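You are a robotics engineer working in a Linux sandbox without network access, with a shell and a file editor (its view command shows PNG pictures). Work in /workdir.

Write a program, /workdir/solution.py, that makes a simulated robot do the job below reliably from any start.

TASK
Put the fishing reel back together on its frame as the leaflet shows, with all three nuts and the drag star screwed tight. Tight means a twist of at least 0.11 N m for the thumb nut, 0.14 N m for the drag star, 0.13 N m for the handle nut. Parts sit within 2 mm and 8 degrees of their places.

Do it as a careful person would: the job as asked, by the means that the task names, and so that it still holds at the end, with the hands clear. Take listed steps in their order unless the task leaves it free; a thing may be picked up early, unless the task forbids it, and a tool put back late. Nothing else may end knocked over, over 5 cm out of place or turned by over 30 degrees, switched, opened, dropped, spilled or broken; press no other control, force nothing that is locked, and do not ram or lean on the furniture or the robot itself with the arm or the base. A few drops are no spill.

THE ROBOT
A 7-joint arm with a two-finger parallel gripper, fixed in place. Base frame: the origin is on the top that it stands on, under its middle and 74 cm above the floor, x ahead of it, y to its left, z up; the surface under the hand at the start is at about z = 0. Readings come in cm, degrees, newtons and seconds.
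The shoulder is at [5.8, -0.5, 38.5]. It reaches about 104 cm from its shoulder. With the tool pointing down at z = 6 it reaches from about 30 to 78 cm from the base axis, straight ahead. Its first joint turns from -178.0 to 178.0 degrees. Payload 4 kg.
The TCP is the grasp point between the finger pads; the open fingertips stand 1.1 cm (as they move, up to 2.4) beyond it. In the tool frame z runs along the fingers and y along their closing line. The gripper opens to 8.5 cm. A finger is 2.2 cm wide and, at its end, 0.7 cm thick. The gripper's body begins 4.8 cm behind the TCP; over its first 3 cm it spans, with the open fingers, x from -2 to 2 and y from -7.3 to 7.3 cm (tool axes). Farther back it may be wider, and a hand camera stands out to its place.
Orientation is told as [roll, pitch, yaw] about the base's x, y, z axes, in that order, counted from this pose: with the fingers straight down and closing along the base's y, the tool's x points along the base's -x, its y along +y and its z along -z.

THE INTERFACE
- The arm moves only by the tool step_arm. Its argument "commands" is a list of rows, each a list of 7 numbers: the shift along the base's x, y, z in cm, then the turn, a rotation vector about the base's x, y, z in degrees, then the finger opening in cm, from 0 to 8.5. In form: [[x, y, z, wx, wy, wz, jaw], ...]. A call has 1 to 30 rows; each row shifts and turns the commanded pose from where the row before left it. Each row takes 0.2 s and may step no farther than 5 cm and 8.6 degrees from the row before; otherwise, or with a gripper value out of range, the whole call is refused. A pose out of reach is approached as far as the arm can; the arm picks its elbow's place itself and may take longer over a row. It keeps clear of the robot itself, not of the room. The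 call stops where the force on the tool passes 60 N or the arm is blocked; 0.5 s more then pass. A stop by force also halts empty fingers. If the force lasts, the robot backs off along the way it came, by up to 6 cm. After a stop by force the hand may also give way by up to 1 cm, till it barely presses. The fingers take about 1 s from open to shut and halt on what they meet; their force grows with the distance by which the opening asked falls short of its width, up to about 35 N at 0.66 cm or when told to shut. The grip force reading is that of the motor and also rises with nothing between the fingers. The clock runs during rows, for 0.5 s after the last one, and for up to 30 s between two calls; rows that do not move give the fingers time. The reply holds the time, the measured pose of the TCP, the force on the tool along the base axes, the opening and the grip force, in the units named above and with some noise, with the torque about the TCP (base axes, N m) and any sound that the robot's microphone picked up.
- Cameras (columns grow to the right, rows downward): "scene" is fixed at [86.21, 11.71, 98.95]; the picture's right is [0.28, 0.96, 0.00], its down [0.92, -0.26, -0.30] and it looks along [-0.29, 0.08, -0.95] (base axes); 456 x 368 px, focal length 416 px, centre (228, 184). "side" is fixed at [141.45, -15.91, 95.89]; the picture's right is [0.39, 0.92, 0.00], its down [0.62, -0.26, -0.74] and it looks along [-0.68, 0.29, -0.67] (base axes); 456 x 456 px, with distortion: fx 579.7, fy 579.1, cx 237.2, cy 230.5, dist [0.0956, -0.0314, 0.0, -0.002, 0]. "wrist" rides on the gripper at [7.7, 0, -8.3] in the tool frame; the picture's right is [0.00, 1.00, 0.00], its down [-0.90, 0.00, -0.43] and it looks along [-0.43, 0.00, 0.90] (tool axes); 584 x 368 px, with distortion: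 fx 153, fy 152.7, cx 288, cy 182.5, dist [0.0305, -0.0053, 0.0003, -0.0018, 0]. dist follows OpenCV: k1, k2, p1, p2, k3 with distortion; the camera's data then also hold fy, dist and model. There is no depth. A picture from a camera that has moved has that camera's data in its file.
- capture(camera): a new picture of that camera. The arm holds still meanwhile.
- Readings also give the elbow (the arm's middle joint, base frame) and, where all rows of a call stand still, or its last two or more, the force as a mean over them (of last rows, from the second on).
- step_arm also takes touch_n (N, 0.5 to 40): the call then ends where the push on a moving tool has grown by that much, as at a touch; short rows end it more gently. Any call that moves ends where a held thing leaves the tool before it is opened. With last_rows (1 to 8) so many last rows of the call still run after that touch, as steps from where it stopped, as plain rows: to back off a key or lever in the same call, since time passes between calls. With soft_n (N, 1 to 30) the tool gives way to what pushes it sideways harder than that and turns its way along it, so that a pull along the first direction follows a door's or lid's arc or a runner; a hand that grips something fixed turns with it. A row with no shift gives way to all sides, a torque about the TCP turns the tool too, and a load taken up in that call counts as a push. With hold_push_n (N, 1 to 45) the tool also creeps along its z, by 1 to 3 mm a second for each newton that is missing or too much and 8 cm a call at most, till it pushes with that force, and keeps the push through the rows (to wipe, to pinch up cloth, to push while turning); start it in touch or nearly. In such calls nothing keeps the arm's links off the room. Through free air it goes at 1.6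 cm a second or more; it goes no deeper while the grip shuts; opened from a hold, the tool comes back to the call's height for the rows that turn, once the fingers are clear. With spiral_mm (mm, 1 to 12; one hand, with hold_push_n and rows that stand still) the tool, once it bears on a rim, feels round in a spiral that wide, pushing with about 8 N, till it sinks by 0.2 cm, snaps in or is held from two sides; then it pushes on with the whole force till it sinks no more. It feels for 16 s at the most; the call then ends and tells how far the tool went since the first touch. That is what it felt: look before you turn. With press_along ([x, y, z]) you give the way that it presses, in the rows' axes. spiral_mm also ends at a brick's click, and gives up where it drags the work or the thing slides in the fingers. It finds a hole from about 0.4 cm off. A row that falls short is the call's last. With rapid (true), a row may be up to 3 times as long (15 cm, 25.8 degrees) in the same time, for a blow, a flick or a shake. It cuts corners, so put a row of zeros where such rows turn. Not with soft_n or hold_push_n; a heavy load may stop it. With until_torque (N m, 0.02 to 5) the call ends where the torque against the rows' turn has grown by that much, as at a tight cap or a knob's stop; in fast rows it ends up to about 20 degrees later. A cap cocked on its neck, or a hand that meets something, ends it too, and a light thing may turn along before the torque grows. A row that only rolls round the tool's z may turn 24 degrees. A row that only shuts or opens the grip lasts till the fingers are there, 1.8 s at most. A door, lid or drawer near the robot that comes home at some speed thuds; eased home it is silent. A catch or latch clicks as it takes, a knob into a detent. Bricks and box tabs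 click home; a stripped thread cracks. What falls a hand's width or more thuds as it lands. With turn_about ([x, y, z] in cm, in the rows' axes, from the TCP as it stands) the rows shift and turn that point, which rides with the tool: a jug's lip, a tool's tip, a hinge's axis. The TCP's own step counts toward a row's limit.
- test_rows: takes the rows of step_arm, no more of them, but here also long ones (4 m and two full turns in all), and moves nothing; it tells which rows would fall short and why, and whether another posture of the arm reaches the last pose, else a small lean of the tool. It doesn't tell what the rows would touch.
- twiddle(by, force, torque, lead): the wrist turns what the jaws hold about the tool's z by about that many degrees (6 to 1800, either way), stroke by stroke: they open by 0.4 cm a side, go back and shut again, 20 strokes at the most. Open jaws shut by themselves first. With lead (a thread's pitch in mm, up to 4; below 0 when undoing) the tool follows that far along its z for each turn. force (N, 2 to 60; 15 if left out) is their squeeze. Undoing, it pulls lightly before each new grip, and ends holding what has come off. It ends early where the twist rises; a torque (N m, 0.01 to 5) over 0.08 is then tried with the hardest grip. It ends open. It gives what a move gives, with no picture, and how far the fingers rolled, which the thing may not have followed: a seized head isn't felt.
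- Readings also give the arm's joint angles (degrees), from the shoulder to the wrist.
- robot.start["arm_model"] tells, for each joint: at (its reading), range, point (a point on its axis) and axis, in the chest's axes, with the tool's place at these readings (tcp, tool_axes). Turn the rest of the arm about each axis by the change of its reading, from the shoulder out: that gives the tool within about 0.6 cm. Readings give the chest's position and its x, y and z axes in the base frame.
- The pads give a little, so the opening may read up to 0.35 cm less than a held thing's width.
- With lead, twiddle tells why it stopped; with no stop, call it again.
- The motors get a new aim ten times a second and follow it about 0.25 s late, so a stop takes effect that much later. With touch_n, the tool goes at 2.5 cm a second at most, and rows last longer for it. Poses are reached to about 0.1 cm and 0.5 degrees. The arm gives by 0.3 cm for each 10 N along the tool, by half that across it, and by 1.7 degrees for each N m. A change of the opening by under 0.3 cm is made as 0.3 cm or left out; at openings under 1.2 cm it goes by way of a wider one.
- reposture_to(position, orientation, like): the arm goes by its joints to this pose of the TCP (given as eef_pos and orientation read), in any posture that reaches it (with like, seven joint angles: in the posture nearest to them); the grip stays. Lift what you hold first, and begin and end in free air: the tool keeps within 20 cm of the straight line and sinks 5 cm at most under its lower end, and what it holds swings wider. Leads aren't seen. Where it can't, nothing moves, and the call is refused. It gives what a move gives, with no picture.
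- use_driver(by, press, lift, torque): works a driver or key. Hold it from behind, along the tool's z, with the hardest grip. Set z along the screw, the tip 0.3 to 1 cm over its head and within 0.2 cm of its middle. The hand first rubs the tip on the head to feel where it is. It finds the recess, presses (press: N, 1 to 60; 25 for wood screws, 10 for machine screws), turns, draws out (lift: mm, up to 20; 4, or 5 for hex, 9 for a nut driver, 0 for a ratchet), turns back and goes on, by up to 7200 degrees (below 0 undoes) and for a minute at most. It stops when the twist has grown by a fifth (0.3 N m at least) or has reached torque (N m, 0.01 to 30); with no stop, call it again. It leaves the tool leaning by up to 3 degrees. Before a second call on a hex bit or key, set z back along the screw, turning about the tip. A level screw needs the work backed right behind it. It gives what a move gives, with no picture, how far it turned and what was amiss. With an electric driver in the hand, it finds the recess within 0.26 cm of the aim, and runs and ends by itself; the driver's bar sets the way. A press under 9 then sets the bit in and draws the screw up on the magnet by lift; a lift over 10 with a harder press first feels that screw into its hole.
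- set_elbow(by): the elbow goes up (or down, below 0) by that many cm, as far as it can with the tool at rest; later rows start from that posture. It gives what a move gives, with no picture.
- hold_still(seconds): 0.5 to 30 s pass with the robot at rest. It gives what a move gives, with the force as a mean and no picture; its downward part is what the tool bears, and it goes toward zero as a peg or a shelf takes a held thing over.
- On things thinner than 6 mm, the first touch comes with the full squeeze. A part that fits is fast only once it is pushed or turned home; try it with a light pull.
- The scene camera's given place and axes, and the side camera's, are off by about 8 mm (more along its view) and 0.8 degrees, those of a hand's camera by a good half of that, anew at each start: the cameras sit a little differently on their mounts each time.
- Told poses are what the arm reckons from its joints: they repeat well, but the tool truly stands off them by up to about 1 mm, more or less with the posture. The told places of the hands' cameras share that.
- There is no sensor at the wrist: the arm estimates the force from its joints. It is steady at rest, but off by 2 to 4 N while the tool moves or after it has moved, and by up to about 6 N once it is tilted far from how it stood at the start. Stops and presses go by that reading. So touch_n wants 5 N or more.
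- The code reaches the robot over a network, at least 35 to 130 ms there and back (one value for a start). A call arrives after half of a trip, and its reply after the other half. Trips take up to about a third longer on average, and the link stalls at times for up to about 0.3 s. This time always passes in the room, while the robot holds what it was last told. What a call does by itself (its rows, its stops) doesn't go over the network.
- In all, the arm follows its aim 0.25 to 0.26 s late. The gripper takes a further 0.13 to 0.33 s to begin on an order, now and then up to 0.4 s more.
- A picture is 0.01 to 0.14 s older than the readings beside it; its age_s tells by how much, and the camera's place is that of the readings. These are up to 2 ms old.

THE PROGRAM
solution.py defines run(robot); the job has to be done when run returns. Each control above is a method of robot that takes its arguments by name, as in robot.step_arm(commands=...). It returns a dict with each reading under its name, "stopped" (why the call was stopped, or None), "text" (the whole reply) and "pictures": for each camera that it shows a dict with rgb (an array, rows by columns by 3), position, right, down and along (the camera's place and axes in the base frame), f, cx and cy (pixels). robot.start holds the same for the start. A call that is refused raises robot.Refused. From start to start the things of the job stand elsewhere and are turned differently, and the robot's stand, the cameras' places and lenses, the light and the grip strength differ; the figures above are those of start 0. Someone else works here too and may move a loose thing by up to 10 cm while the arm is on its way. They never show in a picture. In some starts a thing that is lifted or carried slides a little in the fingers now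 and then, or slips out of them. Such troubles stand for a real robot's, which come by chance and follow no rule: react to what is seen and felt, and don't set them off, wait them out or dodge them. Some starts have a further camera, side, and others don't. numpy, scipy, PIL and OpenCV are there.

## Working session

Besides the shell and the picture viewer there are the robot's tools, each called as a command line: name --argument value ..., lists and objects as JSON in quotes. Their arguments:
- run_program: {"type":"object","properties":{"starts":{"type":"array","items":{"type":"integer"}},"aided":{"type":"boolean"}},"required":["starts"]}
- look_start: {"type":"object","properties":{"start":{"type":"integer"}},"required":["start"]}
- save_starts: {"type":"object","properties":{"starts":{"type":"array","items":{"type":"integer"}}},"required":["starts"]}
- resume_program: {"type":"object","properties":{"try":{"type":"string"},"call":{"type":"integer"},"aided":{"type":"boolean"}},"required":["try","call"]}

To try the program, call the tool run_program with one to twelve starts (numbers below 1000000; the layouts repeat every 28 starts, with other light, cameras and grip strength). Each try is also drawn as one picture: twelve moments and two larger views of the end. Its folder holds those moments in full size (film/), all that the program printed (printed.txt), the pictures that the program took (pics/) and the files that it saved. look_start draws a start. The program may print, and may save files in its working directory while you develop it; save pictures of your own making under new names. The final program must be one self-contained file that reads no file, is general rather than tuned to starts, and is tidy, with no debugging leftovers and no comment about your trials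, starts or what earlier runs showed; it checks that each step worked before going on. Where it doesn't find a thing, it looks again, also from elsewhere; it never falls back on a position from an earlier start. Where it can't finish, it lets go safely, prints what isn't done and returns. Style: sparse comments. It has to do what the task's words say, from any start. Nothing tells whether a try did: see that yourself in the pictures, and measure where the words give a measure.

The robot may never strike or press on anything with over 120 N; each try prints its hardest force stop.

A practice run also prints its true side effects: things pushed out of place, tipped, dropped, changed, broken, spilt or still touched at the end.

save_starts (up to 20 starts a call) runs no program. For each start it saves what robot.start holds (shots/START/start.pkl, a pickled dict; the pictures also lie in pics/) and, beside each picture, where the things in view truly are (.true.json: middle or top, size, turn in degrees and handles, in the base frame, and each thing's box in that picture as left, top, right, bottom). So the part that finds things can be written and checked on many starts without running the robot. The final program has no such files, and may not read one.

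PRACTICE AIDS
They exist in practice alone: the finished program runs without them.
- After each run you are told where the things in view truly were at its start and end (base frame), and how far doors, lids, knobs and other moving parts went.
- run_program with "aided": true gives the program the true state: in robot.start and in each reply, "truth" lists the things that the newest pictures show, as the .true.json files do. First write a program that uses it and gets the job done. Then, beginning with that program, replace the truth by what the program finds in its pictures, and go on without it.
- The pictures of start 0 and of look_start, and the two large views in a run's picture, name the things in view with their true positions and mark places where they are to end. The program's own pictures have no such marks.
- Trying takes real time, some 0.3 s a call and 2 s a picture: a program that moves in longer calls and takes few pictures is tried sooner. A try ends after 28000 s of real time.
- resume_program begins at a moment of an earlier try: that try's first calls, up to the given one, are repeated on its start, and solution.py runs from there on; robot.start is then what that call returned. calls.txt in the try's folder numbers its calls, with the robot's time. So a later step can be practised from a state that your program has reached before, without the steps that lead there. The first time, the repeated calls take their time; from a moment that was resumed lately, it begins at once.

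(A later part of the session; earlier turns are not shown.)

```bash
cd /workdir; cat src/d_view.py src/e_fit.py src/f_search.py
```

```text
# ---------------------------------------------------------------- pictures

def table_colour(rgb):
    r, g, b = (rgb[::2, ::2].reshape(-1, 3) + 1.).T
    blue = (b > 1.13 * r) & (g > 1.05 * r) & (b > .95 * g) & (b > 60)
    return np.median(np.c_[r, g, b][blue] if blue.sum() > 200 else np.c_[r, g, b], 0)


def shades(colour):
    """Lightness, warmth and greenness, all zero on the table."""
    r, g, b = np.moveaxis(np.log(np.maximum(colour, 0) + .03) - .03, -1, 0)
    return np.stack([(r + g + b) / 3, r - b, g - (r + b) / 2], -1)


def likeness(shade, colour, spread):
    return np.exp(-.5 * (((shade - shades(np.array(colour))) / spread) ** 2).sum(-1)).astype('f4')


class View:
    """A picture with its camera; mount corrects the told place and turn, in the camera's own axes."""

    def __init__(self, picture, mount=np.zeros(6), lens=None, opening=8.5):
        self.colour = (picture['rgb'] / table_colour(picture['rgb'])).astype('f4')
        self.focal = np.array([picture['f'], picture.get('fy', picture['f'])])
        self.centre = np.array([picture['cx'], picture['cy']])
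        self.lens = np.r_[picture.get('dist', ()), np.zeros(5)][:5]
        axes = Rotation.from_matrix(np.transpose([picture['right'], picture['down'], picture['along']]))
        self.told = pose(picture['position'], axes.as_matrix())
        self.tool, self.opening = None if lens is None else self.told @ inverse(lens), opening
        self.correct(mount)
        self.clear = self.unhidden()

    def correct(self, mount):
        self.camera = self.told @ pose(mount[:3], spin(mount[3:]))
        self.place = self.camera[:3, 3]
        return self

    def project(self, points):
        local = (np.asarray(points, float) - self.place) @ self.camera[:3, :3]
        x, y = np.moveaxis(np.clip(local[..., :2] / np.maximum(local[..., 2:], 1e-3), -9, 9), -1, 0)
        k1, k2, p1, p2, k3 = self.lens
        r2 = np.minimum(x * x + y * y, 6.)
        gain = 1 + r2 * (k1 + r2 * (k2 + r2 * k3))
        bent = [x * gain + 2 * p1 * x * y + p2 * (r2 + 2 * x * x), y * gain + p1 * (r2 + 2 * y * y) + 2 * p2 * x * y]
        return np.stack(bent, -1) * self.focal + self.centre

    def sample(self, image, points):
        pixels = self.project(points).astype('f4')
        return cv2.remap(image, pixels[..., 0], pixels[..., 1], cv2.INTER_LINEAR)

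    def scale(self, point):
        """Pixels to a centimetre at that point."""
        return self.focal[0] / max((point - self.place) @ self.camera[:3, 2], 1.)

    def cover(self, mask, points, value=0):
        cv2.fillConvexPoly(mask, cv2.convexHull(self.project(points).round().astype('i4')), value)

    def unhidden(self, border=3):
        """One where the hand is not in the way."""
        mask = np.ones(self.colour.shape[:2], 'f4')
        if self.tool is not None:
            for box in hand_boxes(self.opening)[:5]:
                self.cover(mask, apply(self.tool, corners(box)))
        return cv2.erode(mask, np.ones((2 * border + 1,) * 2, 'u1'))


def grid(middle, half, step, z):
    steps = np.arange(-round(half / step), round(half / step) + 1) * step
    x, y = np.meshgrid(middle[0] + steps, middle[1] + steps)
    return np.dstack([x, y, np.full_like(x, z)])


def spot_frame(view, middle, half):
    """The likeliest place of the frame, a red disc on a wooden board on the table, and its score."""
    places = grid(middle, half, .5, FRAME.face)
    shade = shades(view.sample(view.colour, places))
    wood, red = likeness(shade, WOOD, (.5, .25, .1)), likeness(shade, RED, (.5, .35, .2))
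    table = likeness(shade, TABLE, (.55, .12, .06))
    best = 0., None
    for yaw in range(0, 180, 6):
        x, y, _ = np.moveaxis(grid((0, 0), 11, .5, 0) @ rz(yaw), -1, 0)
        radius, beyond = np.hypot(x, y), np.maximum(abs(x) - 8, abs(y) - 5.7)
        zones = [(wood, (beyond < -.4) & (radius > 5)), (red, (radius < 3.8) & (radius > 1.3)),
                 (table, (beyond > .6) & (beyond < 2))]
        score = np.prod([cv2.filter2D(image, -1, (zone / zone.sum()).astype('f4')) for image, zone in zones], 0)
        if score.max() > best[0]:
            best = score.max(), flat(*places.reshape(-1, 3)[score.argmax(), :2], yaw)
    return best

FINE = 4
BLUR = .85
CONTRAST = (np.eye(3) - .55 / 3).astype('f4')      # shadows change lightness, so colour counts for more
SLIDES = [(1, 0, 0, 0, 0, 0), (0, 1, 0, 0, 0, 0)]
TURN = [(0, 0, 0, 0, 0, 1)]


def coverage(view, kind, where, window, blur=BLUR):
    """For each pixel of the window, the share of the ground and of each colour's level and steep faces."""
    low, size = window
    pixels = ((view.project(apply(where, kind.ends)) - low + .5) * FINE - .5) * 16
    pixels = np.clip(pixels, -2e5, 2e5).round().astype('i4')
    eye, lying, faces = apply(inverse(where), view.place)[2], int(abs(where[2, 2]) < .75), []
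    for solid in kind.solids:
        count, label = len(solid.outline), 1 + 2 * kind.colours.index(solid.colour)
        both, pixels = pixels[:2 * count], pixels[2 * count:]
        nearness = -abs(eye - np.clip(eye, solid.bottom, solid.top))
        if not solid.hole:
            faces.append((nearness, 0, label + 1 - lying, cv2.convexHull(both)))
        if nearness:
            faces.append((nearness, 1 + solid.hole, label + lying, both[count:] if eye > solid.top else both[:count]))
    labels = np.zeros(size[::-1] * FINE, 'u1')
    for _, _, label, outline in sorted(faces, key=lambda face: face[:2]):
        cv2.fillConvexPoly(labels, outline, label, shift=4)
    shares = [cv2.resize(cv2.compare(labels, label, cv2.CMP_EQ), tuple(size), interpolation=cv2.INTER_AREA)
              for label in range(len(kind.palette))]
    return cv2.GaussianBlur(np.dstack(shares).astype('f4') / 255, (0, 0), blur)


def nudged(where, move):
    """The pose shifted, and turned about its own origin."""
    return pose(where[:3, 3] + move[:3], spin(move[3:]) @ where[:3, :3])


def displacement(kind, a, b):
    """How far the points of a thing are apart at most between two of its poses."""
    return np.linalg.norm(apply(a, kind.ends) - apply(b, kind.ends), axis=1).max()


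class Patch:
    """The pixels of a view on and round a thing, with the colours that explain them best."""

    def __init__(self, view, kind, where, usable=None, ring=2.5, blur=BLUR):
        self.view, self.kind, self.where, self.blur = view, kind, where, blur
        outline = view.project(apply(where, kind.ends))
        limits = np.array(view.colour.shape[1::-1])
        low = np.clip(np.floor(outline.min(0) - ring - 3), 0, limits - 2).astype(int)
        high = np.clip(np.ceil(outline.max(0) + ring + 3), low + 2, limits).astype(int)
        self.window = low, high - low
        crop = np.s_[low[1]:high[1], low[0]:high[0]]
        shares = coverage(view, kind, where, self.window, blur)
        outside = cv2.distanceTransform((shares[..., 0] > .5).astype('u1'), cv2.DIST_L2, 3)
        weights = np.clip(ring + 1 - outside, 0, 1) * (view.clear if usable is None else usable)[crop]
        self.chosen = weights > 0
        self.weights, self.shares = weights[self.chosen], shares[self.chosen]
        self.pixels = view.colour[crop][self.chosen]
        area = cv2.contourArea(cv2.convexHull(outline.astype('f4')))
        self.seen = (self.weights @ (1 - self.shares[:, 0])) / max((1 - shares[..., 0]).sum(), 1.)
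        self.seen *= min(1., cv2.contourArea(cv2.convexHull(np.clip(outline, 0, limits).astype('f4'))) / max(area, 1.))
        self.trust = self.weights
        for _ in range(3):
            weighted = self.shares.T * self.trust
            self.palette = np.linalg.solve(weighted @ self.shares + .5 * np.eye(len(kind.palette)),
                                           weighted @ self.pixels + .5 * kind.palette)
            self.error = (self.pixels - self.shares @ self.palette) @ CONTRAST
            self.trust = self.weights / (1 + (self.error ** 2).sum(1) / .15 ** 2)

    def gain(self):
        """How much better the thing explains the pixels than the bare ground does."""
        bare, drawn = [np.log1p((error ** 2).sum(1) / .2 ** 2)
                       for error in ((self.pixels - self.palette[0]) @ CONTRAST, self.error)]
        return self.weights @ (bare - drawn)

    def slopes(self, moves):
        """How the pixels change with each move, and the moves scaled to about a third of a pixel."""
        step = .3 / self.view.scale(self.where[:3, 3])
        sizes = np.array([step if any(move[:3]) else np.degrees(step / self.kind.radius) for move in moves])
        change = [np.subtract(*[coverage(self.view, self.kind, nudged(self.where, np.multiply(move, size * way)),
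                                         self.window, self.blur)[self.chosen] for way in (1, -1)])
                  @ self.palette @ CONTRAST / (2 * size) for move, size in zip(moves, sizes)]
        return np.array(change)


def fit(views, kind, where, moves=None, blurs=(BLUR,) * 5, masks=None, **options):
    """Moves the thing's pose till its drawing agrees with the views."""
    moves = moves or SLIDES + TURN * bool(kind.symmetry or not upright(where))
    for blur in blurs:
        normal, pull = 1e-3 * np.eye(len(moves)), np.zeros(len(moves))
        for view, mask in zip(views, masks or [None] * len(views)):
            patch = Patch(view, kind, where, mask, blur=blur, **options)
            slopes = patch.slopes(moves)
            normal += np.einsum('apc,p,bpc->ab', slopes, patch.trust, slopes)
            pull += np.einsum('apc,p,pc->a', slopes, patch.trust, patch.error)
        move = 1.4 * np.linalg.solve(normal, pull) @ moves
        length = np.linalg.norm(move[:3]) + np.radians(np.linalg.norm(move[3:])) * kind.radius
        where = nudged(where, move * min(1, .4 / max(length, 1e-9)))
        if length < .004 and blur == blurs[-1]:
            break
    return where


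def misfit(view, kind, where):
    """The mean disagreement of the picture with the thing in its usual colours, from zero to one."""
    patch = Patch(view, kind, where)
    gaps = ((shades(patch.pixels) - shades(patch.shares @ kind.palette)) / (.5, .25, .12)) ** 2
    return 1 - patch.weights @ np.exp(-.5 * gaps.sum(1)) / max(patch.weights.sum(), 1.)


def calibrate(views, frame):
    """The hand camera's mounting error and the frame's pose, from the marks on the frame."""
    mount, sightings = np.zeros(6), []
    guesses = [fit([view], FRAME, frame, blurs=(2.5, 2.5, 2, 1.5, 1.2, 1, 1, 1)) for view in views]
    place = np.r_[frame[:2, 3], heading(frame[:3, 0])]

    def errors(values):
        return np.concatenate([view.correct(values[:6]).project(apply(flat(*values[6:]), mark)) - pixel
                               for view, mark, pixel in sightings] + [values[:6] * .02])

    for _ in range(2):
        sightings.clear()
        for (view, guess), (kind, mark) in itertools.product(zip(views, guesses), MARKS):
            start = guess @ pose(mark)
            found = fit([view], kind, start, blurs=(1.3,) + (BLUR,) * 5, ring=2)
            if apart(found, start) < .4 and Patch(view, kind, found).seen > .9:
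                sightings.append((view, mark, view.project(found[:3, 3])))
        if len(sightings) < 3 * len(views):
            raise Trouble('too few marks of the frame were seen')
        result = least_squares(errors, np.r_[mount, place], loss='cauchy', f_scale=.3)
        mount, place = result.x[:6], result.x[6:]
        guesses = [flat(*place)] * len(views)
        spread = np.median(abs(errors(result.x)))
    if spread > .4:
        raise Trouble('the marks of the frame do not agree')
    frame = min((flat(*place[:2], place[2] + half) for half in (0, 180)),
                key=lambda where: sum(misfit(view, FRAME, where) for view in views))
    return mount, frame, spread, len(sightings)


def spot_leaflet(views, frame):
    """The pose of the leaflet: paper within its sheet's outline and none just outside of it."""
    def border(inset):
        across, up = np.linspace(inset - 21, 21 - inset, 15), np.linspace(inset, 30 - inset, 11)
        return np.vstack([sheet_points(across, up[[0, -1], None]), sheet_points(across[[0, -1], None], up)])

    papers = [(likeness(shades(view.colour), PAPER, (.45, .13, .06)) - .3) * view.clear for view in views]
    points = np.vstack([border(.5), sheet_points(np.linspace(-18, 18, 9)[:, None], np.linspace(3, 27, 6)), border(-.7)])
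    signs = np.r_[np.ones(len(points) - len(border(0))), -np.ones(len(border(0)))]

    def best(xs, ys, yaws):
        offsets = np.array(list(itertools.product(xs, ys, [0])), float)[:, None]
        scores = [sum(view.sample(paper, apply(frame, points @ rz(yaw).T + offsets)) @ signs
                      for view, paper in zip(views, papers)) for yaw in yaws]
        yaw, offset = np.unravel_index(np.argmax(scores), np.shape(scores))
        return *offsets[offset, 0, :2], yaws[yaw], np.max(scores) / len(views)

    x, y, yaw, _ = best(np.arange(-24, 25, 2), np.arange(16, 48, 1.5), np.arange(-45, 46, 5))
    x, y, yaw, score = best(*[middle + np.arange(-5, 6) * step for middle, step in ((x, .4), (y, .3), (yaw, 1))])
    return frame @ flat(x, y, yaw), score


# ---------------------------------------------------------------- finding things

FAIR, POOR = .32, .25


@dataclass(eq=False)
class Thing:
    kind: Kind
    pose: np.ndarray = None
    fitted: bool = False
    unsure: bool = False
    retaken: bool = False
    turned: float = 0.
    last_seen: np.ndarray = None

    @property
    def middle(self):
        """The place on the ground under its middle."""
        return apply(self.pose, self.kind.middle(self.pose[2, 2] > .7)) * (1, 1, 0)

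    @property
    def cloud(self):
        return apply(self.pose, self.kind.cloud)

    @property
    def pieces(self):
        return [apply(self.pose, solid.ends) for solid in self.kind.solids if not solid.hole]


def masked(view, pieces, thing=None):
    """One where neither the hand nor any of these convex pieces is seen, except those behind the thing."""
    mask = np.ones_like(view.clear)
    for piece in pieces:
        view.cover(mask, piece)
    if thing is not None:
        front = np.zeros_like(mask)
        for piece in thing.pieces:
            view.cover(front, piece, 1)
        reach = np.linalg.norm(thing.pose[:2, 3] - view.place[:2])
        for piece in pieces:
            if np.linalg.norm(piece[:, :2] - view.place[:2], axis=1).min() < reach:
                view.cover(front, piece)
        mask = np.maximum(mask, front)
    return view.clear * cv2.erode(mask, np.ones((3, 3), 'u1'))


def worth(view, places):
    """How well the view shows these places: near and from above is best."""
    sight = view.place - places
    distance = np.linalg.norm(sight, axis=-1)
    return (sight[..., 2] / distance) ** 2 * (30 / distance) ** 2


def agreement(kind, shares, pixels, ground=TABLE):
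    """For each pixel, how well the usual colours explain it under some shading and gloss."""
    palette = np.vstack([np.multiply(ground, .8), kind.palette[1:]])
    shiny = np.r_[0, np.repeat([colour in METALS for colour in kind.colours], 2)]
    steep = np.arange(len(palette)) % 2 == 0
    expected, shares = shares @ palette, shares[..., None]
    doubts = np.hstack([shares * palette * (.3 + .2 * shiny[:, None]), shares * .3 * (shiny * steep)[:, None] * TABLE,
                        (1 - shares[:, :1]) * .1 * np.array(PALE),
                        .25 * np.sqrt(shares) * (palette - expected[:, None])])
    spread = np.einsum('pli,plj->pij', doubts, doubts) + (.02 + .04 * expected.max(1))[:, None, None] ** 2 * np.eye(3)
    gaps = pixels - expected
    return np.exp(-.25 * (gaps * np.linalg.solve(spread, gaps[..., None])[..., 0]).sum(1))


def rating(views, masks, kind, where):
    """From zero to one, how well the thing, with table or wood round it, explains the views."""
    inside, around, seen = np.array([0, 1e-3]), np.array([1e-3, 1e-3]), 0.
    for view, mask in zip(views, masks):
        patch = Patch(view, kind, where, mask, ring=max(2.5, .5 * view.scale(where[:3, 3])))
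        agrees = np.maximum(agreement(kind, patch.shares, patch.pixels),
                            .9 * agreement(kind, patch.shares, patch.pixels, np.multiply(WOOD, .8)))
        agrees = np.stack([agrees, np.ones_like(agrees)])
        inside = inside + agrees @ (patch.weights * (1 - patch.shares[:, 0]))
        around = around + agrees @ (patch.weights * patch.shares[:, 0])
        seen = max(seen, patch.seen)
    return inside[0] / inside[1] * around[0] / around[1] * min(1, seen / .7)


def merged(things, origin):
    """Upright things as one shape in the origin's axes."""
    solids = []
    for thing in things:
        local = inverse(origin) @ thing.pose
        solids += [replace(solid, outline=apply(local, level(solid.outline, 0))[:, :2], bottom=solid.bottom + local[2, 3],
                           top=solid.top + local[2, 3]) for solid in thing.kind.solids]
    return Kind('reel', solids, 0.)


def likeliest(views, things, options):
    """The one among the options, each a list of further things, that explains the views best."""
    origin, scores = things[0].pose, np.zeros(len(options))
    shapes = [merged(things + option, origin) for option in options]
    cloud = np.vstack([thing.cloud for option in options for thing in option])
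    for view in views:
        low, high = np.clip(bounds(view.project(cloud)) + [[-3], [4]], 0, view.colour.shape[1::-1]).astype(int)
        crop = np.s_[low[1]:high[1], low[0]:high[0]]
        if view.clear[crop].any():
            chosen = view.clear[crop] > 0
            scores += [agreement(shape, coverage(view, shape, origin, (low, high - low))[chosen],
                                 view.colour[crop][chosen]).sum() for shape in shapes]
    log('likeliest', scores - scores.max())
    return options[scores.argmax()]


def postures(kind, peak, lean):
    """Guesses at the pose of a thing that rests so with its middle at the peak."""
    turns = range(0, 360, 45) if kind.symmetry == 360 or lean % 180 else [0]
    return [peak @ flat(0, 0, turn) @ kind.resting(lean) for turn in turns]


def ranked(views, masks, kind, poses):
    """The poses from the likeliest down; in doubt a thing is taken to be upright."""
    return sorted(poses, key=lambda where: -(1 + .04 * upright(where)) * sum(
        Patch(view, kind, where, mask, ring=3).gain() for view, mask in zip(views, masks)))


def best_fit(views, masks, kind, guesses):
    rough = ranked(views[:1], masks, kind, [fit(views[:1], kind, guess, None, (2, 1.5, 1.2, 1), masks) for guess in guesses])
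    fine = [fit(views, kind, guess, None, (1.2, 1, BLUR, BLUR), masks) for guess in rough[:len(views)]]
    return ranked(views, masks, kind, fine)[0]


def top_view(kind, where, half, step):
    """The number of each colour of the thing as it is seen from above, and zero round it."""
    labels = np.zeros((2 * round(half / step) + 1,) * 2, 'u1')
    for solid in sorted(kind.solids, key=lambda solid: apply(where, solid.ends)[:, 2].max()):
        if not solid.hole:
            outline = hull(apply(where, solid.ends)[:, :2]) / step + len(labels) // 2
            cv2.fillConvexPoly(labels, (outline * 16).round().astype('i4'), kind.colours.index(solid.colour) + 1, shift=4)
    return labels


class Search:
    """Looks for things on a square of the table, in the parts of the views that nothing known explains."""
    STEP = .3

    def __init__(self, views, middle, half, pieces):
        self.views, self.masks = views, [masked(view, pieces) for view in views]
        self.places = grid(middle, half, self.STEP, 0.)
        self.shades = [shades(view.colour).astype('f4') for view in views]
        self.worths = [worth(view, self.places).astype('f4') for view in views]
        table = [view.sample(cv2.blur(likeness(shade, TABLE, (.6, .12, .07)), (2, 2)) * view.clear, self.places)
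                 for view, shade in zip(views, self.shades)]
        self.bare = np.max(table, 0)

    def open_spots(self):
        """Places with much bare table round them."""
        room = cv2.distanceTransform((cv2.blur(self.bare, (3, 3)) > .4).astype('u1'), cv2.DIST_L2, 5) * self.STEP
        return list(self.places[::10, ::10][room[::10, ::10] > 7])

    def explain(self, pieces):
        self.masks = [mask * masked(view, pieces) for view, mask in zip(self.views, self.masks)]

    def peaks(self, kind, lean, count=4):
        """Places and turns at which the thing's main colour shows, with bare table round it."""
        rest, yaws = kind.resting(lean), range(0, 360 if lean % 180 else kind.symmetry or 1, 15)
        half = np.abs(apply(rest, kind.ends)[:, :2]).max() + 1.8
        plans = [top_view(kind, flat(0, 0, yaw) @ rest, half, self.STEP) for yaw in yaws]
        main = np.bincount(plans[0][plans[0] > 0]).argmax()
        colour, height = kind.colours[main - 1], apply(rest, kind.middle(lean < 45))[2]
        sums = np.zeros((*self.bare.shape, 2), 'f4')
        for view, shade, mask, weight in zip(self.views, self.shades, self.masks, self.worths):
            image = np.dstack([likeness(shade, colour, (.7 if colour in METALS else .45, .2, .11)) * mask, mask])
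            sums += view.sample(image, self.places + height * UP) * weight[..., None]
        coloured = (sums[..., 0] + .1 * sums[..., 1]) / (sums[..., 1] + .05) * (1.2 - self.bare)
        bare = np.maximum(self.bare, .7 * (sums[..., 1] < .05))
        scores = []
        for plan in plans:
            gap = cv2.distanceTransform((plan == 0).astype('u1'), cv2.DIST_L2, 3) * self.STEP
            inner, ring = [cv2.filter2D(image, -1, (zone / zone.sum()).astype('f4'))
                           for image, zone in ((coloured, plan == main), (bare, (gap > .2) & (gap < 1)))]
            scores.append(inner * ring ** 2)
        best, found = np.max(scores, 0), []
        while len(found) < count and best.max() > max(.04, .3 * found[0][0] if found else 0):
            cell = np.unravel_index(best.argmax(), best.shape)
            yaw = yaws[np.argmax([score[cell] for score in scores])]
            found.append((best[cell], flat(*self.places[cell][:2], yaw)))
            cv2.circle(best, tuple(map(int, cell[::-1])), int((kind.radius + .5) / self.STEP), 0, -1)
        return [where for _, where in found]

    def best_views(self, kind, where, count=3):
        cloud = apply(where, kind.cloud)[None]
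        values = [worth(view, where[:3, 3]) * view.sample(mask, cloud).mean() ** 2
                  for view, mask in zip(self.views, self.masks)]
        order = [index for index in np.argsort(values)[::-1][:count] if values[index] > .02]
        return [self.views[index] for index in order], [self.masks[index] for index in order]

    def judge(self, kind, peak, lean):
        views, masks = self.best_views(kind, peak @ kind.resting(lean))
        where = best_fit(views, masks, kind, postures(kind, peak, lean)) if views else peak
        return rating(views, masks, kind, where), where

    def assign(self, kinds, leaning=False):
        """Yields the kinds with their poses, the surest first, each on what the others have left."""
        kinds = list(kinds)
        while kinds:
            sought = [*dict.fromkeys(kinds), *[stack for stack in STACKS if set(STACKS[stack]) <= set(kinds)]]
            options = [(kind, *self.judge(kind, peak, lean))
                       for kind in sought for lean in (0,) + kind.leans * leaning for peak in self.peaks(kind, lean)]
            taken, bar = [], max([FAIR] + [.7 * score for _, score, _ in options])
            for kind, score, where in sorted(options, key=lambda option: -option[1] - .03 * option[0].radius):
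                members = STACKS.get(kind, {kind: 0})
                alone = all(apart(where, thing.pose) > thing.kind.radius + .3 for thing in taken)
                if score > bar and alone and set(members) <= set(kinds):
                    taken.append(Thing(kind, where))
                    for member, z in members.items():
                        kinds.remove(member)
                        yield member, raised(where, z), score
            if not taken:
                return
            self.explain([piece for thing in taken for piece in thing.pieces])
```

```bash
cd /workdir; cat src/g_bench.py; cat dev/m_ease.py; cat dev/load.py; cat dev/t_tr.py; cat dev/ed.py; ls runs | tail -30
```

```text
# ---------------------------------------------------------------- the bench

OUTLOOKS = (-30, 9), (-30, -15), (0, -18), (30, -15), (30, 9), (0, 12)
SAFE_HEIGHT = 9.
HOLDERS = BLOCK, PEG


class Bench:
    """The robot with what it knows of the table."""

    def __init__(self, robot):
        self.robot, self.arm = robot, Arm(robot)
        self.lens = inverse(self.arm.tool) @ View(robot.start['pictures']['wrist']).told
        self.mount = np.zeros(6)
        self.frame = self.leaflet = None
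        self.things = [Thing(kind) for kind in [seat.kind for seat in SEATS] + list(HOLDERS)]
        self.spots = []

    def picture(self):
        picture = self.robot.capture(camera='wrist')['pictures']['wrist']
        return View(picture, self.mount, self.lens, self.arm.width)

    def known(self, *without):
        things = [Thing(STAND, np.eye(4)), Thing(FRAME, self.frame), Thing(LEAFLET, self.leaflet), *self.things]
        return [thing for thing in things if thing.pose is not None and thing not in without]

    def obstacles(self, *without):
        return np.vstack([thing.cloud for thing in self.known(*without)])

    def pieces(self, *without):
        return [piece for thing in self.known(*without) for piece in thing.pieces]

    def travel(self, goal):
        self.arm.obstacles = self.obstacles()
        self.arm.travel(goal)

    def viewpoint(self, target, height, side=None):
        """A tool pose that has the camera as nearly over the target as the arm can bring it."""
        self.arm.obstacles = self.obstacles()
        bearing, options = self.arm.bearing(target), []
        side = bearing if side is None else side
        for turn, tilt, pull in itertools.product(range(-180, 180, 30), range(-30, 46, 15), range(-24, 25, 4)):
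            axes = pointing(side + turn, tilt)
            eye = target + rz(bearing) @ (pull, 0, height)
            x, y, z = (target - eye) @ axes
            if -.6 * z < x < .12 * z and abs(y) < .8 * z:
                options.append((abs(pull) + abs(tilt) / 6 + abs(turn) / 45, pose(eye - axes @ CAMERA, axes)))
        for _, tool in sorted(options, key=lambda option: option[0]):
            if self.arm.free(tool, 2.5):
                return tool
        raise Trouble('no place to look from')

    def look(self, target, height, side=None):
        self.travel(self.viewpoint(np.asarray(target, float), height, side))
        return self.picture()

    def find_frame(self):
        """Finds the frame and the leaflet, and corrects the hand camera's mounting on the way."""
        self.arm.floor = 27.5
        self.arm.move(raised(self.arm.aim, max(0, 33 - self.arm.aim[2, 3])))
        spots = [spot_frame(View(picture), (35, 10), 70) for picture in self.robot.start['pictures'].values()]
        targets = [where[:3, 3] for score, where in sorted(spots, key=lambda spot: -spot[0]) if score > .05]
        targets += [self.arm.shoulder * (1, 1, 0) + rz(bearing) @ (50, 0, 0) for bearing in (30, -10, 70, -50)]
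        for target in targets:
            score, frame = spot_frame(self.look(target, 42), target, 35)
            if score > .12:
                break
        else:
            raise Trouble('the frame was not found')
        views = [self.look(frame[:3, 3], 42)]
        self.frame, self.arm.floor = spot_frame(views[0], frame[:3, 3], 16)[1], SAFE_HEIGHT
        middle, bearing = self.frame[:3, 3], self.arm.bearing(self.frame[:3, 3])
        for turn, height, ahead in ((90, 27, -4), (150, 16.5, 0), (75, 16.5, -5), (0, 16.5, 0),
                                    (-75, 16.5, -5), (-150, 16.5, 0), (-90, 27, 4)):
            self.travel(pose(middle + rz(bearing + turn) @ (ahead, 0, height), pointing(bearing + turn)))
            views.append(self.picture())
        self.mount, self.frame, spread, count = calibrate(views[1:], self.frame)
        views = [view.correct(self.mount) for view in views]
        self.leaflet, score = spot_leaflet(views, self.frame)
        log('calibrated', self.mount, self.frame[:2, 3], heading(self.frame[:3, 0]), spread, count, 'leaflet', self.leaflet[:2, 3], heading(self.leaflet[:3, 0]), score)
        return views

    def prepare(self):
        for tries_left in (2, 1, 0):
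            try:
                return self.survey(self.find_frame(), (False, True))
            except Trouble:
                if not tries_left:
                    raise

    def missing(self):
        return [thing for thing in self.things if thing.pose is None and thing.kind.grips]

    def identify(self, views, middle, half, passes=(True,)):
        """Gives a pose to each thing that has none and shows in the views."""
        search = Search(views, middle, half, self.pieces())
        for leaning in passes:
            wanted = [thing for thing in self.things if thing.pose is None]
            for kind, where, score in search.assign([thing.kind for thing in wanted], leaning):
                thing = next(thing for thing in wanted if thing.kind is kind and thing.pose is None)
                thing.pose, thing.unsure = where, leaning
                log('found', kind.name, where[:3, 3], heading(where[:3, 0]), where[2, 2], score)
            if not self.missing():
                break
        return search

    def survey(self, views, passes=(True,)):
        """Looks over the whole table, and again from other places while a part is missing."""
        outlooks = [apply(self.frame, (x, y, 0)) for x, y in OUTLOOKS]
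        others = [self.arm.shoulder * (1, 1, 0) + rz(bearing) @ (reach, 0, 0)
                  for reach, way in ((28, 1), (72, -1)) for bearing in range(-60, 101, 40)[::way]]
        for targets in (outlooks, others):
            views += self.overlook([(target, 30) for target in targets])
            search = self.identify(views, self.frame[:2, 3], 66, passes)
            self.spots = self.spots or search.open_spots()
            if not self.missing():
                break

    def overlook(self, outlooks):
        """Views taken with the hand high over whatever may lie on the table."""
        self.arm.floor, views = SAFE_HEIGHT, []
        for outlook in outlooks:
            with suppress(Trouble):
                views.append(self.look(*outlook))
        self.arm.floor = 0.
        return views

    def lose(self, thing, place):
        """Forgets where the thing is, and the holder that it may have been moved with."""
        thing.pose, thing.last_seen = None, place * (1, 1, 0)
        for other in self.things:
            if other.kind in HOLDERS and other.pose is not None and apart(other.pose, pose(place)) < 1:
                other.pose = None

    def seek(self, thing):
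        """Looks for a thing where it was last seen, then everywhere."""
        log('SEEK', thing.kind.name, thing.last_seen)
        views = []
        if thing.last_seen is not None:
            bearing = self.arm.bearing(thing.last_seen)
            views = self.overlook([(thing.last_seen + rz(bearing + turn) @ (7, 0, 0), 27, bearing + turn)
                                   for turn in (90, 0, -90)])
            self.identify(views, thing.last_seen, 27)
        if thing.pose is None:
            self.survey(views)
        if thing.pose is None:
            raise Impasse(f'the {thing.kind.name} was not found')

    def flanking(self):
        """Views from either side of where the hand is."""
        middle, views = self.arm.aim, []
        for offset in (9, -9):
            tool = middle @ pose((0, offset, 0))
            if self.arm.free(tool, 2):
                self.travel(tool)
                views.append(self.picture())
        return views

    def confirm(self, thing, views, leans=()):
        """Refines the thing's pose from close views, trying these other leans too, and tells whether it is there."""
        holders = [other for other in self.things if other.kind in HOLDERS]
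        masks = [masked(view, self.pieces(thing, *holders), thing) for view in views]
        guesses = [[thing.pose]] + [postures(thing.kind, pose(thing.middle), lean) for lean in leans]
        where = ranked(views, masks, thing.kind, [best_fit(views, masks, thing.kind, poses) for poses in guesses])[0]
        score = min(rating(some, masks, thing.kind, where) for some in (views, views[:1]))
        log('confirm', thing.kind.name, where[:3, 3], 'moved', apart(where, thing.pose), 'up', where[2, 2], 'score', score, len(views), leans or '')
        if score > POOR:
            thing.pose = where
        return score > POOR

    def locate(self, thing):
        """Makes sure of the pose of a thing and of its neighbours from close by; returns the view from above."""
        for _ in range(3):
            if thing.pose is None:
                self.seek(thing)
            expected, view = thing.pose, self.look(thing.middle, 18 + thing.kind.face)
            tag('look', thing.kind.name, thing.pose)
            there = not thing.unsure and self.confirm(thing, [view]) and apart(thing.pose, expected) < .5
            if there or self.confirm(thing, [view] + self.flanking(), (0, *thing.kind.leans)):
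                for other in self.things:
                    if other is not thing and other.kind.grips and not other.fitted and other.pose is not None \
                            and apart(other.pose, thing.pose) < other.kind.radius + 6:
                        self.confirm(other, [view])
                return view
            self.lose(thing, thing.middle)
        raise Impasse(f'the {thing.kind.name} does not lie as the robot can make out')

    def inspect(self, place):
        """Views of a place on the reel."""
        view = self.look(place, 15)
        return [view] + self.flanking()

    def reel(self, *without):
        return [Thing(FRAME, self.frame)] + [thing for thing in self.things if thing.fitted and thing not in without]

EXTRA = {}
def T(name):
    ts = [t for t in _TRUTH if t['name'] == name]
    return ts[0] if ts else None
def dev_main(robot):
    job = Job(robot); arm = job.arm; job.prepare()
    EXTRA.update(lens=job.lens, mount=job.mount, frame=job.frame, leaflet=job.leaflet)
    rng = np.random.default_rng(int(abs(job.frame[0, 3]) * 1000))
    def call(rows, **k):
        arm.note(robot.step_arm(commands=[[*map(float, r), arm.jaw] for r in rows], **k)); arm.aim = arm.tool
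    def untilt(axes):
        arm.move(pose(arm.aim[:3, 3] + UP * .15, axes), 1.)
    def A(n, goal, start, engaged): arm.feel_round((4, 4, 7, 7)[n])
    def B(n, goal, start, engaged):
        if n > 1 or not engaged: arm.feel_round(3); untilt(start[:3, :3])
        g = raised(arm.aim, -job.above(goal) - .3); arm.send(arm.rows(arm.aim, g, .4), g, touch_n=18)
    def C(n, goal, start, engaged): arm.feel_round((1.5, 1.5, 2.5, 4)[n] if engaged else 4); untilt(start[:3, :3])
    def D(n, goal, start, engaged):
        if not engaged: arm.feel_round(4); untilt(start[:3, :3])
        k = int((job.above(goal) + .3) / .25) + 1
        call([[0, 0, -.25, 0, 0, 0]] * k, soft_n=3, touch_n=15); untilt(start[:3, :3])
    def E(n, goal, start, engaged):
        r = (.12, .18, .25, .3)[n]; a = np.linspace(0, 4 * np.pi, 25); env = np.minimum(1, np.minimum(a, 4 * np.pi - a) / 1.5)
        path = np.c_[r * env * np.cos(a), r * env * np.sin(a), 0 * a, 0 * a, 0 * a, 1.5 * env * np.sin(1.5 * a)]
        call(np.diff(path, axis=0), hold_push_n=7, press_along=[0, 0, -1]); untilt(start[:3, :3])
    def F(n, goal, start, engaged):
        if not engaged: arm.feel_round(4); untilt(start[:3, :3])
        else: return True
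    def G(n, goal, start, engaged): arm.feel_round((4, 4, 4, 7)[n]); untilt(start[:3, :3])
    for thing, seat in zip(job.things, SEATS[:7]):
        if seat.kind in (PLATE, COVER):
            job.complete(thing, seat); goal = thing.pose; name = seat.kind.name; g = seat.kind.grips[0]
            hold = inverse(goal) @ raised(arm.aim, -1.); count = 0; caught = 0
            while caught < 18 and count < 30:
                try:
                    if thing.fitted:
                        job.picture(); t = T(name)
                        lifted = t['foot_top_z'][0] - seat.rest
                        thing.pose = raised(goal, lifted if lifted > .25 else 0); thing.fitted = False
                        ideal = next(h for h, c in holds(thing, g) if c == 0 and abs(wrap(heading((goal @ h)[:3, 0]) - heading(arm.aim[:3, 0]))) < 8)
                        arm.grip(g.width + 1.1); arm.move(back(thing.pose @ ideal, 4))
                        job.close_on(thing, Grasp(ideal, g.width, g.width + 1.1, True))
                        arm.move(raised(arm.aim, seat.entry + HOVER - seat.rest - max(0, lifted)), 1.)
                    elif not arm.load:
                        job.complete(thing, seat); continue
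                    else:
                        job.complete(thing, seat); continue
                    a = rng.uniform(0, 360); r = rng.uniform(.08, .25); yaw = rng.uniform(-1.5, 1.5); count += 1
                    hover = raised(shifted(goal @ flat(0, 0, yaw), rz(a) @ (r, 0, 0)), seat.entry + HOVER - seat.rest) @ inverse(arm.load.held)
                    arm.settle(hover); t0 = _NOW[0]; job.lower(goal); hs = [job.above(goal)]; S = None
                    if hs[0] > PLAY:
                        S = (A, B, C, D, E, F, G)[(caught + int(job.frame[0, 3] * 100)) % 7]; caught += 1
                        for n in range(4):
                            if S(n, goal, hover, job.above(goal) < (3.4 if seat.kind is PLATE else 3.3)): hs.append(-9); break
                            job.lower(goal); hs.append(job.above(goal))
                            if hs[-1] <= PLAY: break
                    dt = _NOW[0] - t0; off = (arm.tool - hover)[:2, 3]
                    if hs[-1] <= PLAY:
                        job.release(thing, goal, arm.width + .85); thing.fitted = True; job.picture(); t = T(name)
                        res = (t['centre'][2], t['tilt'], t['foot_top_z'])
                    else:
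                        arm.move(raised(arm.aim, hover[2, 3] - arm.aim[2, 3]), 1.); res = 'FAIL'
                    log('TRIAL', name.split()[-1], S.__name__ if S else '-', 'r', r, 'yaw', yaw, 'hs', np.array(hs), 'dt', dt, 'off', np.linalg.norm(off), 'res', res)
                except Slip:
                    log('SLIP'); job.lose(thing, arm.tool[:3, 3]); thing.fitted = False
                except (Trouble, StopIteration) as e:
                    log('TROUBLE', repr(e)); count += 3
                    if not arm.load and thing.pose is not None: thing.fitted = True; arm.move(raised(arm.aim, 1))
        if not thing.fitted: job.complete(thing, seat)
        else: thing.pose = goal
    print('done')
import sys,pickle,json,time,glob,os
for f in sorted(glob.glob('/workdir/src/[a-y]_*.py')): exec(compile(open(f).read(),f,'exec'))
sys.path.insert(0,'/workdir/dev')
from v import tile
np.set_printoptions(precision=3,suppress=True,linewidth=180)
def start(i): return pickle.load(open(f'/workdir/shots/{i}/start.pkl','rb'))
class Fake:
    def __init__(s,i): s.start=start(i)
def tool_of(r): return pose(r['eef_pos'],Rotation.from_euler('xyz',r['orientation'],degrees=True).as_matrix()@TOOL_DOWN)
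def bgr(c): return np.ascontiguousarray(np.clip(c*np.array([112,138,148]),0,255).astype('u1')[...,::-1])
def zoom(v,c,half,k,img=None):
    im=bgr(v.colour if img is None else img); M=np.array([[k,0,-k*(c[0]-half)],[0,k,-k*(c[1]-half)]],float)
    return cv2.warpAffine(im,M,(int(2*half*k),int(2*half*k)),flags=cv2.INTER_CUBIC),lambda uv:((uv-(np.array(c)-half))*k)
def poly(im,pts,col=(0,255,0)): cv2.polylines(im,[(np.asarray(pts)*16).round().astype('i4')],True,col,1,cv2.LINE_AA,4)
def log(*a): print(*a)
def tag(*a): pass
KINDS={k.name: k for k in (SPOOL, PLATE, PINION, GEAR, WASHER, SLEEVE, COVER, THUMB_NUT, STAR, HANDLE, HANDLE_NUT, BLOCK, PEG)}
def true_pose(t):
    w = flat(*t['centre'][:2], t['yaw'], t['foot_top_z'][0])
    return w @ flat(0, .4) if t['name'] in ('bridge plate','side cover') else w
class Run:
        d=pickle.load(open(f'/workdir/runs/{path}/rec.pkl','rb')); s.rec=d['rec']; s.start=d['start']; s.x=d['extra']; s.path=path
        s.lens=inverse(tool_of(s.start))@View(s.start['pictures']['wrist']).told
    def view(s,i):
        r=s.rec[i]; p=dict(r['pic']); p['rgb']=cv2.imdecode(p['rgb'],1)
        v=View(p,s.x.get('mount',np.zeros(6)),s.lens,r['width']); v.truth=r['truth']; v.tags=r.get('tags',[]); v.index=i
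        return v
    def tagged(s,t,name=None): return [i for i,r in enumerate(s.rec) if any(g[0]==t and (name is None or g[1]==name) for g in r.get('tags',[]))]
DATA=[f'012_start{i}' for i in (0,2,3,4,7,9,11,16,22,24,26,27)]

D13=[f'013_start{i}' for i in (1,5,6,8,10,12,13,14,15,17,19,26)]
def truth_of(v,k,near):
    ts=[t for t in v.truth or [] if t['name']==k.name]
    if not ts: return None
    t=min(ts,key=lambda t:np.linalg.norm(true_pose(t)[:3,3]-near[:3,3])); return true_pose(t),t
D14=[f'014_start{i}' for i in (1,8,11,12,19,20,21,23,25,18,3,7)]
exec(open('/workdir/dev/load.py').read())
r=Run(sys.argv[1]); a,b=int(sys.argv[2]),int(sys.argv[3]); names=sys.argv[4:]
F=inverse(r.x['frame']); print('frame',r.x['frame'][:2,3],heading(r.x['frame'][:3,0]))
for i in range(a,min(b,len(r.rec))):
    for t in r.rec[i]['truth'] or []:
        if t['name'] in names: print(i,[g[:2] for g in r.rec[i].get('tags',[])],t['name'],t['centre'],apply(F,t['centre']).round(2),'yaw',t['yaw'],'tilt',t['tilt'],t['foot_top_z'])
def edit(path,*pairs):
    s=open(path).read()
    for a,b in pairs:
        assert a in s,(path,a)
        s=s.replace(a,b)
    open(path,'w').write(s)
def between(path,a,b,new):
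    s=open(path).read(); i=s.index(a); j=s.index(b,i) if b else len(s)
    open(path,'w').write(s[:i]+new+s[j:])
014_start21
014_start23
014_start25
014_start3
014_start7
014_start8
015_start0
015_start1
015_start10
015_start11
015_start12
015_start19
015_start20
015_start25
015_start26
015_start27
015_start5
015_start8
016_start0
016_start10
016_start13
016_start15
016_start2
016_start22
016_start25
016_start26
016_start3
016_start4
016_start7
016_start9
```

View /workdir/start0/pics/000_scene.png

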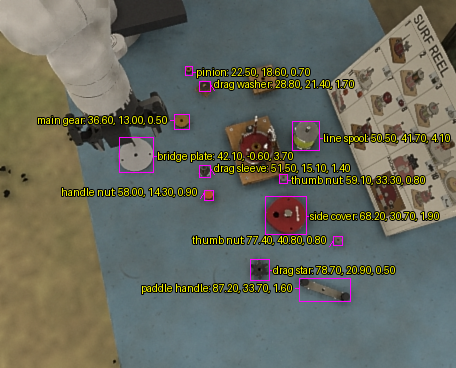

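```bash
cd /workdir; grep -h "TRIAL cover" runs/016_*/log.txt | sed 's/^\[[^]]*\] //' | cut -c1-170 | head -120
```

```text
TRIAL cover C r 0.212 yaw -0.38 hs [ 1.95 -0.06] dt 11.8 off 0.173 res (10.8, 0, [8.9, 12.6])
TRIAL cover D r 0.227 yaw 1.017 hs [1.93 1.94 1.9  0.18] dt 15.3 off 0.164 res (10.9, 1, [8.9, 12.9])
TRIAL cover - r 0.112 yaw -0.719 hs [0.13] dt 4.9 off 0.02 res (10.9, 1, [8.9, 12.8])
TRIAL cover - r 0.204 yaw -0.573 hs [0.18] dt 5.3 off 0.126 res (10.9, 2, [8.9, 13.0])
TRIAL cover - r 0.122 yaw 0.469 hs [0.17] dt 5.0 off 0.092 res (10.9, 2, [8.9, 13.0])
TRIAL cover - r 0.165 yaw -0.514 hs [0.18] dt 5.2 off 0.024 res (10.9, 2, [8.9, 12.9])
TRIAL cover E r 0.224 yaw -0.265 hs [ 1.53 -0.05] dt 11.2 off 0.105 res (10.8, 0, [8.9, 12.6])
TRIAL cover F r 0.197 yaw 0.766 hs [ 1.57 -9.  ] dt 4.4 off 0.009 res (12.2, 9, [9.6, 14.8])
TRIAL cover A r 0.208 yaw -1.15 hs [ 1.94 -0.07] dt 11.7 off 0.251 res (10.8, 0, [8.9, 12.6])
TRIAL cover - r 0.084 yaw 0.665 hs [0.2] dt 5.2 off 0.052 res (10.8, 0, [8.9, 12.6])
TRIAL cover - r 0.119 yaw -0.202 hs [0.18] dt 4.9 off 0.052 res (10.8, 0, [8.9, 12.6])
TRIAL cover - r 0.091 yaw -1.169 hs [0.1] dt 5.0 off 0.064 res (10.9, 1, [8.9, 12.9])
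TRIAL cover B r 0.188 yaw 0.35 hs [ 1.46 -0.14] dt 7.5 off 0.133 res (10.8, 0, [8.9, 12.6])
TRIAL cover C r 0.163 yaw 1.142 hs [ 1.6   1.38  1.36 -0.11] dt 50.5 off 0.294 res (10.8, 0, [8.9, 12.6])
TRIAL cover - r 0.212 yaw 0.66 hs [0.16] dt 5.1 off 0.089 res (10.8, 0, [8.9, 12.6])
TRIAL cover D r 0.185 yaw 0.543 hs [1.46 1.39 1.4  1.4  1.4 ] dt 17.9 off 0.228 res FAIL
TRIAL cover - r 0.106 yaw -0.39 hs [0.17] dt 5.2 off 0.052 res (10.9, 1, [8.9, 12.9])
TRIAL cover E r 0.207 yaw -0.277 hs [ 1.54 -0.05] dt 11.7 off 0.14 res (10.8, 0, [8.9, 12.6])
TRIAL cover F r 0.126 yaw 0.8 hs [ 1.49 -9.  ] dt 4.4 off 0.048 res (11.6, 12, [8.4, 14.8])
TRIAL cover - r 0.169 yaw -1.193 hs [-0.02] dt 5.1 off 0.027 res (10.8, 0, [8.9, 12.6])
TRIAL cover - r 0.117 yaw -0.393 hs [0.09] dt 5.2 off 0.045 res (10.8, 0, [8.9, 12.6])
TRIAL cover G r 0.232 yaw -0.964 hs [1.77 0.16] dt 12.5 off 0.156 res (10.9, 2, [8.9, 13.0])
TRIAL cover - r 0.117 yaw -1.24 hs [0.11] dt 5.0 off 0.043 res (10.9, 1, [8.9, 12.9])
TRIAL cover A r 0.234 yaw 1.31 hs [ 1.91  1.47 -0.15] dt 38.9 off 0.247 res (10.8, 0, [8.9, 12.6])
TRIAL cover - r 0.134 yaw 0.176 hs [0.01] dt 5.0 off 0.026 res (10.8, 0, [8.9, 12.6])
TRIAL cover B r 0.2 yaw 0.874 hs [1.58 1.57 1.56 0.07] dt 16.1 off 0.22 res (10.9, 1, [8.9, 12.8])
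TRIAL cover - r 0.098 yaw -0.757 hs [0.1] dt 5.2 off 0.085 res (10.8, 0, [8.9, 12.6])
TRIAL cover - r 0.089 yaw -1.03 hs [0.2] dt 5.2 off 0.07 res (10.9, 2, [8.9, 12.9])
TRIAL cover E r 0.14 yaw 1.276 hs [1.41 1.39 1.35 1.32 1.26] dt 33.8 off 0.141 res FAIL
TRIAL cover F r 0.154 yaw 1.236 hs [ 1.58 -9.  ] dt 4.4 off 0.058 res (12.3, 7, [9.8, 14.7])
TRIAL cover E r 0.222 yaw 1.401 hs [ 1.76 -0.04] dt 11.7 off 0.107 res (10.8, 0, [8.9, 12.6])
TRIAL cover - r 0.097 yaw 1.326 hs [0.1] dt 5.3 off 0.065 res (10.9, 1, [8.9, 12.8])
TRIAL cover - r 0.188 yaw -0.631 hs [-0.03] dt 5.4 off 0.051 res (10.9, 1, [8.9, 12.8])
TRIAL cover F r 0.231 yaw 1.17 hs [ 1.65 -9.  ] dt 4.5 off 0.032 res (10.8, 0, [8.9, 12.6])
TRIAL cover G r 0.137 yaw -1.045 hs [1.39 0.08] dt 16.1 off 0.135 res (10.8, 0, [8.9, 12.6])
TRIAL cover A r 0.124 yaw 1.132 hs [2.02 0.12] dt 10.0 off 0.161 res (10.9, 1, [8.9, 12.8])
TRIAL cover B r 0.114 yaw 1.415 hs [ 1.88  1.87  1.51 -0.13] dt 18.8 off 0.137 res (10.8, 0, [8.9, 12.6])
TRIAL cover C r 0.221 yaw -0.123 hs [ 1.58 -0.04] dt 12.6 off 0.199 res (10.8, 0, [8.9, 12.6])
TRIAL cover - r 0.136 yaw 0.084 hs [0.01] dt 5.3 off 0.066 res (10.8, 0, [8.9, 12.6])
TRIAL cover D r 0.1 yaw 0.478 hs [1.59 0.18] dt 8.8 off 0.105 res (10.9, 2, [8.9, 13.0])
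TRIAL cover E r 0.195 yaw -0.794 hs [1.58 0.09] dt 11.6 off 0.111 res (10.9, 1, [8.9, 12.9])
TRIAL cover F r 0.195 yaw -0.668 hs [ 1.52 -9.  ] dt 4.5 off 0.037 res (10.8, 0, [8.9, 12.6])
TRIAL cover G r 0.239 yaw 0.464 hs [1.62 0.1 ] dt 12.5 off 0.176 res (10.9, 1, [8.9, 12.8])
TRIAL cover A r 0.201 yaw 0.439 hs [ 1.94 -0.13] dt 14.2 off 0.274 res (10.8, 0, [8.9, 12.6])
TRIAL cover B r 0.234 yaw 0.256 hs [1.72 0.07] dt 7.1 off 0.096 res (10.8, 0, [8.9, 12.6])
TRIAL cover - r 0.241 yaw -0.868 hs [0.14] dt 5.3 off 0.099 res (10.9, 1, [8.9, 12.9])
TRIAL cover C r 0.199 yaw -0.533 hs [1.62 0.16] dt 11.1 off 0.169 res (10.9, 2, [8.9, 13.0])
TRIAL cover - r 0.247 yaw -1.175 hs [0.18] dt 5.0 off 0.099 res (10.9, 2, [8.9, 12.9])
TRIAL cover D r 0.109 yaw 1.304 hs [1.55 0.1 ] dt 8.8 off 0.02 res (10.8, 0, [8.9, 12.6])
TRIAL cover E r 0.142 yaw -0.21 hs [1.56 1.56 1.54 1.54 1.48] dt 33.8 off 0.061 res FAIL
TRIAL cover - r 0.186 yaw -1.006 hs [0.11] dt 5.3 off 0.1 res (10.8, 0, [8.9, 12.6])
TRIAL cover F r 0.124 yaw 0.177 hs [ 1.57 -9.  ] dt 4.3 off 0.06 res (12.1, 13, [9.2, 14.9])
TRIAL cover A r 0.121 yaw -0.048 hs [1.63 0.87 0.83 0.82 0.79] dt 65.7 off 0.909 res FAIL
TRIAL cover B r 0.138 yaw -0.04 hs [ 1.6   1.5   1.52 -0.02] dt 24.4 off 0.206 res (10.9, 1, [8.9, 12.9])
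TRIAL cover C r 0.233 yaw 0.694 hs [ 1.48 -0.1 ] dt 13.3 off 0.171 res (10.8, 0, [8.9, 12.6])
TRIAL cover D r 0.188 yaw -0.848 hs [2.02 1.86 1.52 1.54 1.47] dt 18.6 off 0.168 res FAIL
TRIAL cover E r 0.239 yaw 1.199 hs [1.58 1.56 1.54 1.54 1.55] dt 33.2 off 0.142 res FAIL
TRIAL cover F r 0.243 yaw -0.007 hs [ 1.57 -9.  ] dt 4.3 off 0.048 res (10.8, 0, [8.9, 12.6])
TRIAL cover G r 0.249 yaw 0.881 hs [1.5  0.05] dt 13.5 off 0.268 res (10.9, 1, [8.9, 12.8])
TRIAL cover A r 0.212 yaw -0.105 hs [ 1.51 -0.11] dt 19.1 off 0.258 res (10.8, 0, [8.9, 12.6])
TRIAL cover B r 0.19 yaw -0.682 hs [ 1.99  1.86  1.85 -0.03] dt 17.5 off 0.206 res (10.8, 0, [8.9, 12.6])
TRIAL cover C r 0.197 yaw 0.442 hs [ 1.56  1.5   1.45  1.51 -0.07] dt 73.5 off 0.241 res (10.8, 0, [8.9, 12.6])
TRIAL cover D r 0.155 yaw -0.479 hs [1.98 1.85 1.48 1.48 1.5 ] dt 18.3 off 0.222 res FAIL
TRIAL cover E r 0.233 yaw 0.418 hs [1.95 1.56 1.56 1.53 1.51] dt 33.1 off 0.106 res FAIL
TRIAL cover F r 0.221 yaw 0.377 hs [ 1.48 -9.  ] dt 4.3 off 0.073 res (12.2, 9, [9.7, 14.8])
TRIAL cover G r 0.245 yaw -0.117 hs [2.   0.04] dt 19.0 off 0.177 res (10.9, 1, [8.9, 12.9])
TRIAL cover A r 0.215 yaw -0.491 hs [2.02 0.15] dt 11.9 off 0.266 res (10.9, 2, [8.9, 12.9])
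TRIAL cover B r 0.095 yaw -1.071 hs [ 1.61  1.54  1.54  1.36 -0.12] dt 41.8 off 0.317 res (10.8, 0, [8.9, 12.6])
TRIAL cover C r 0.238 yaw -1.022 hs [ 1.76 -0.15] dt 24.0 off 0.117 res (10.8, 0, [8.9, 12.6])
TRIAL cover D r 0.195 yaw 1.068 hs [1.61 1.49 1.49 1.51 1.52] dt 18.3 off 0.191 res FAIL
TRIAL cover - r 0.209 yaw -0.781 hs [0.08] dt 5.0 off 0.106 res (10.9, 1, [8.9, 12.8])
TRIAL cover E r 0.18 yaw 0.191 hs [2.08 1.87 1.43 1.45 1.44] dt 32.9 off 0.132 res FAIL
```

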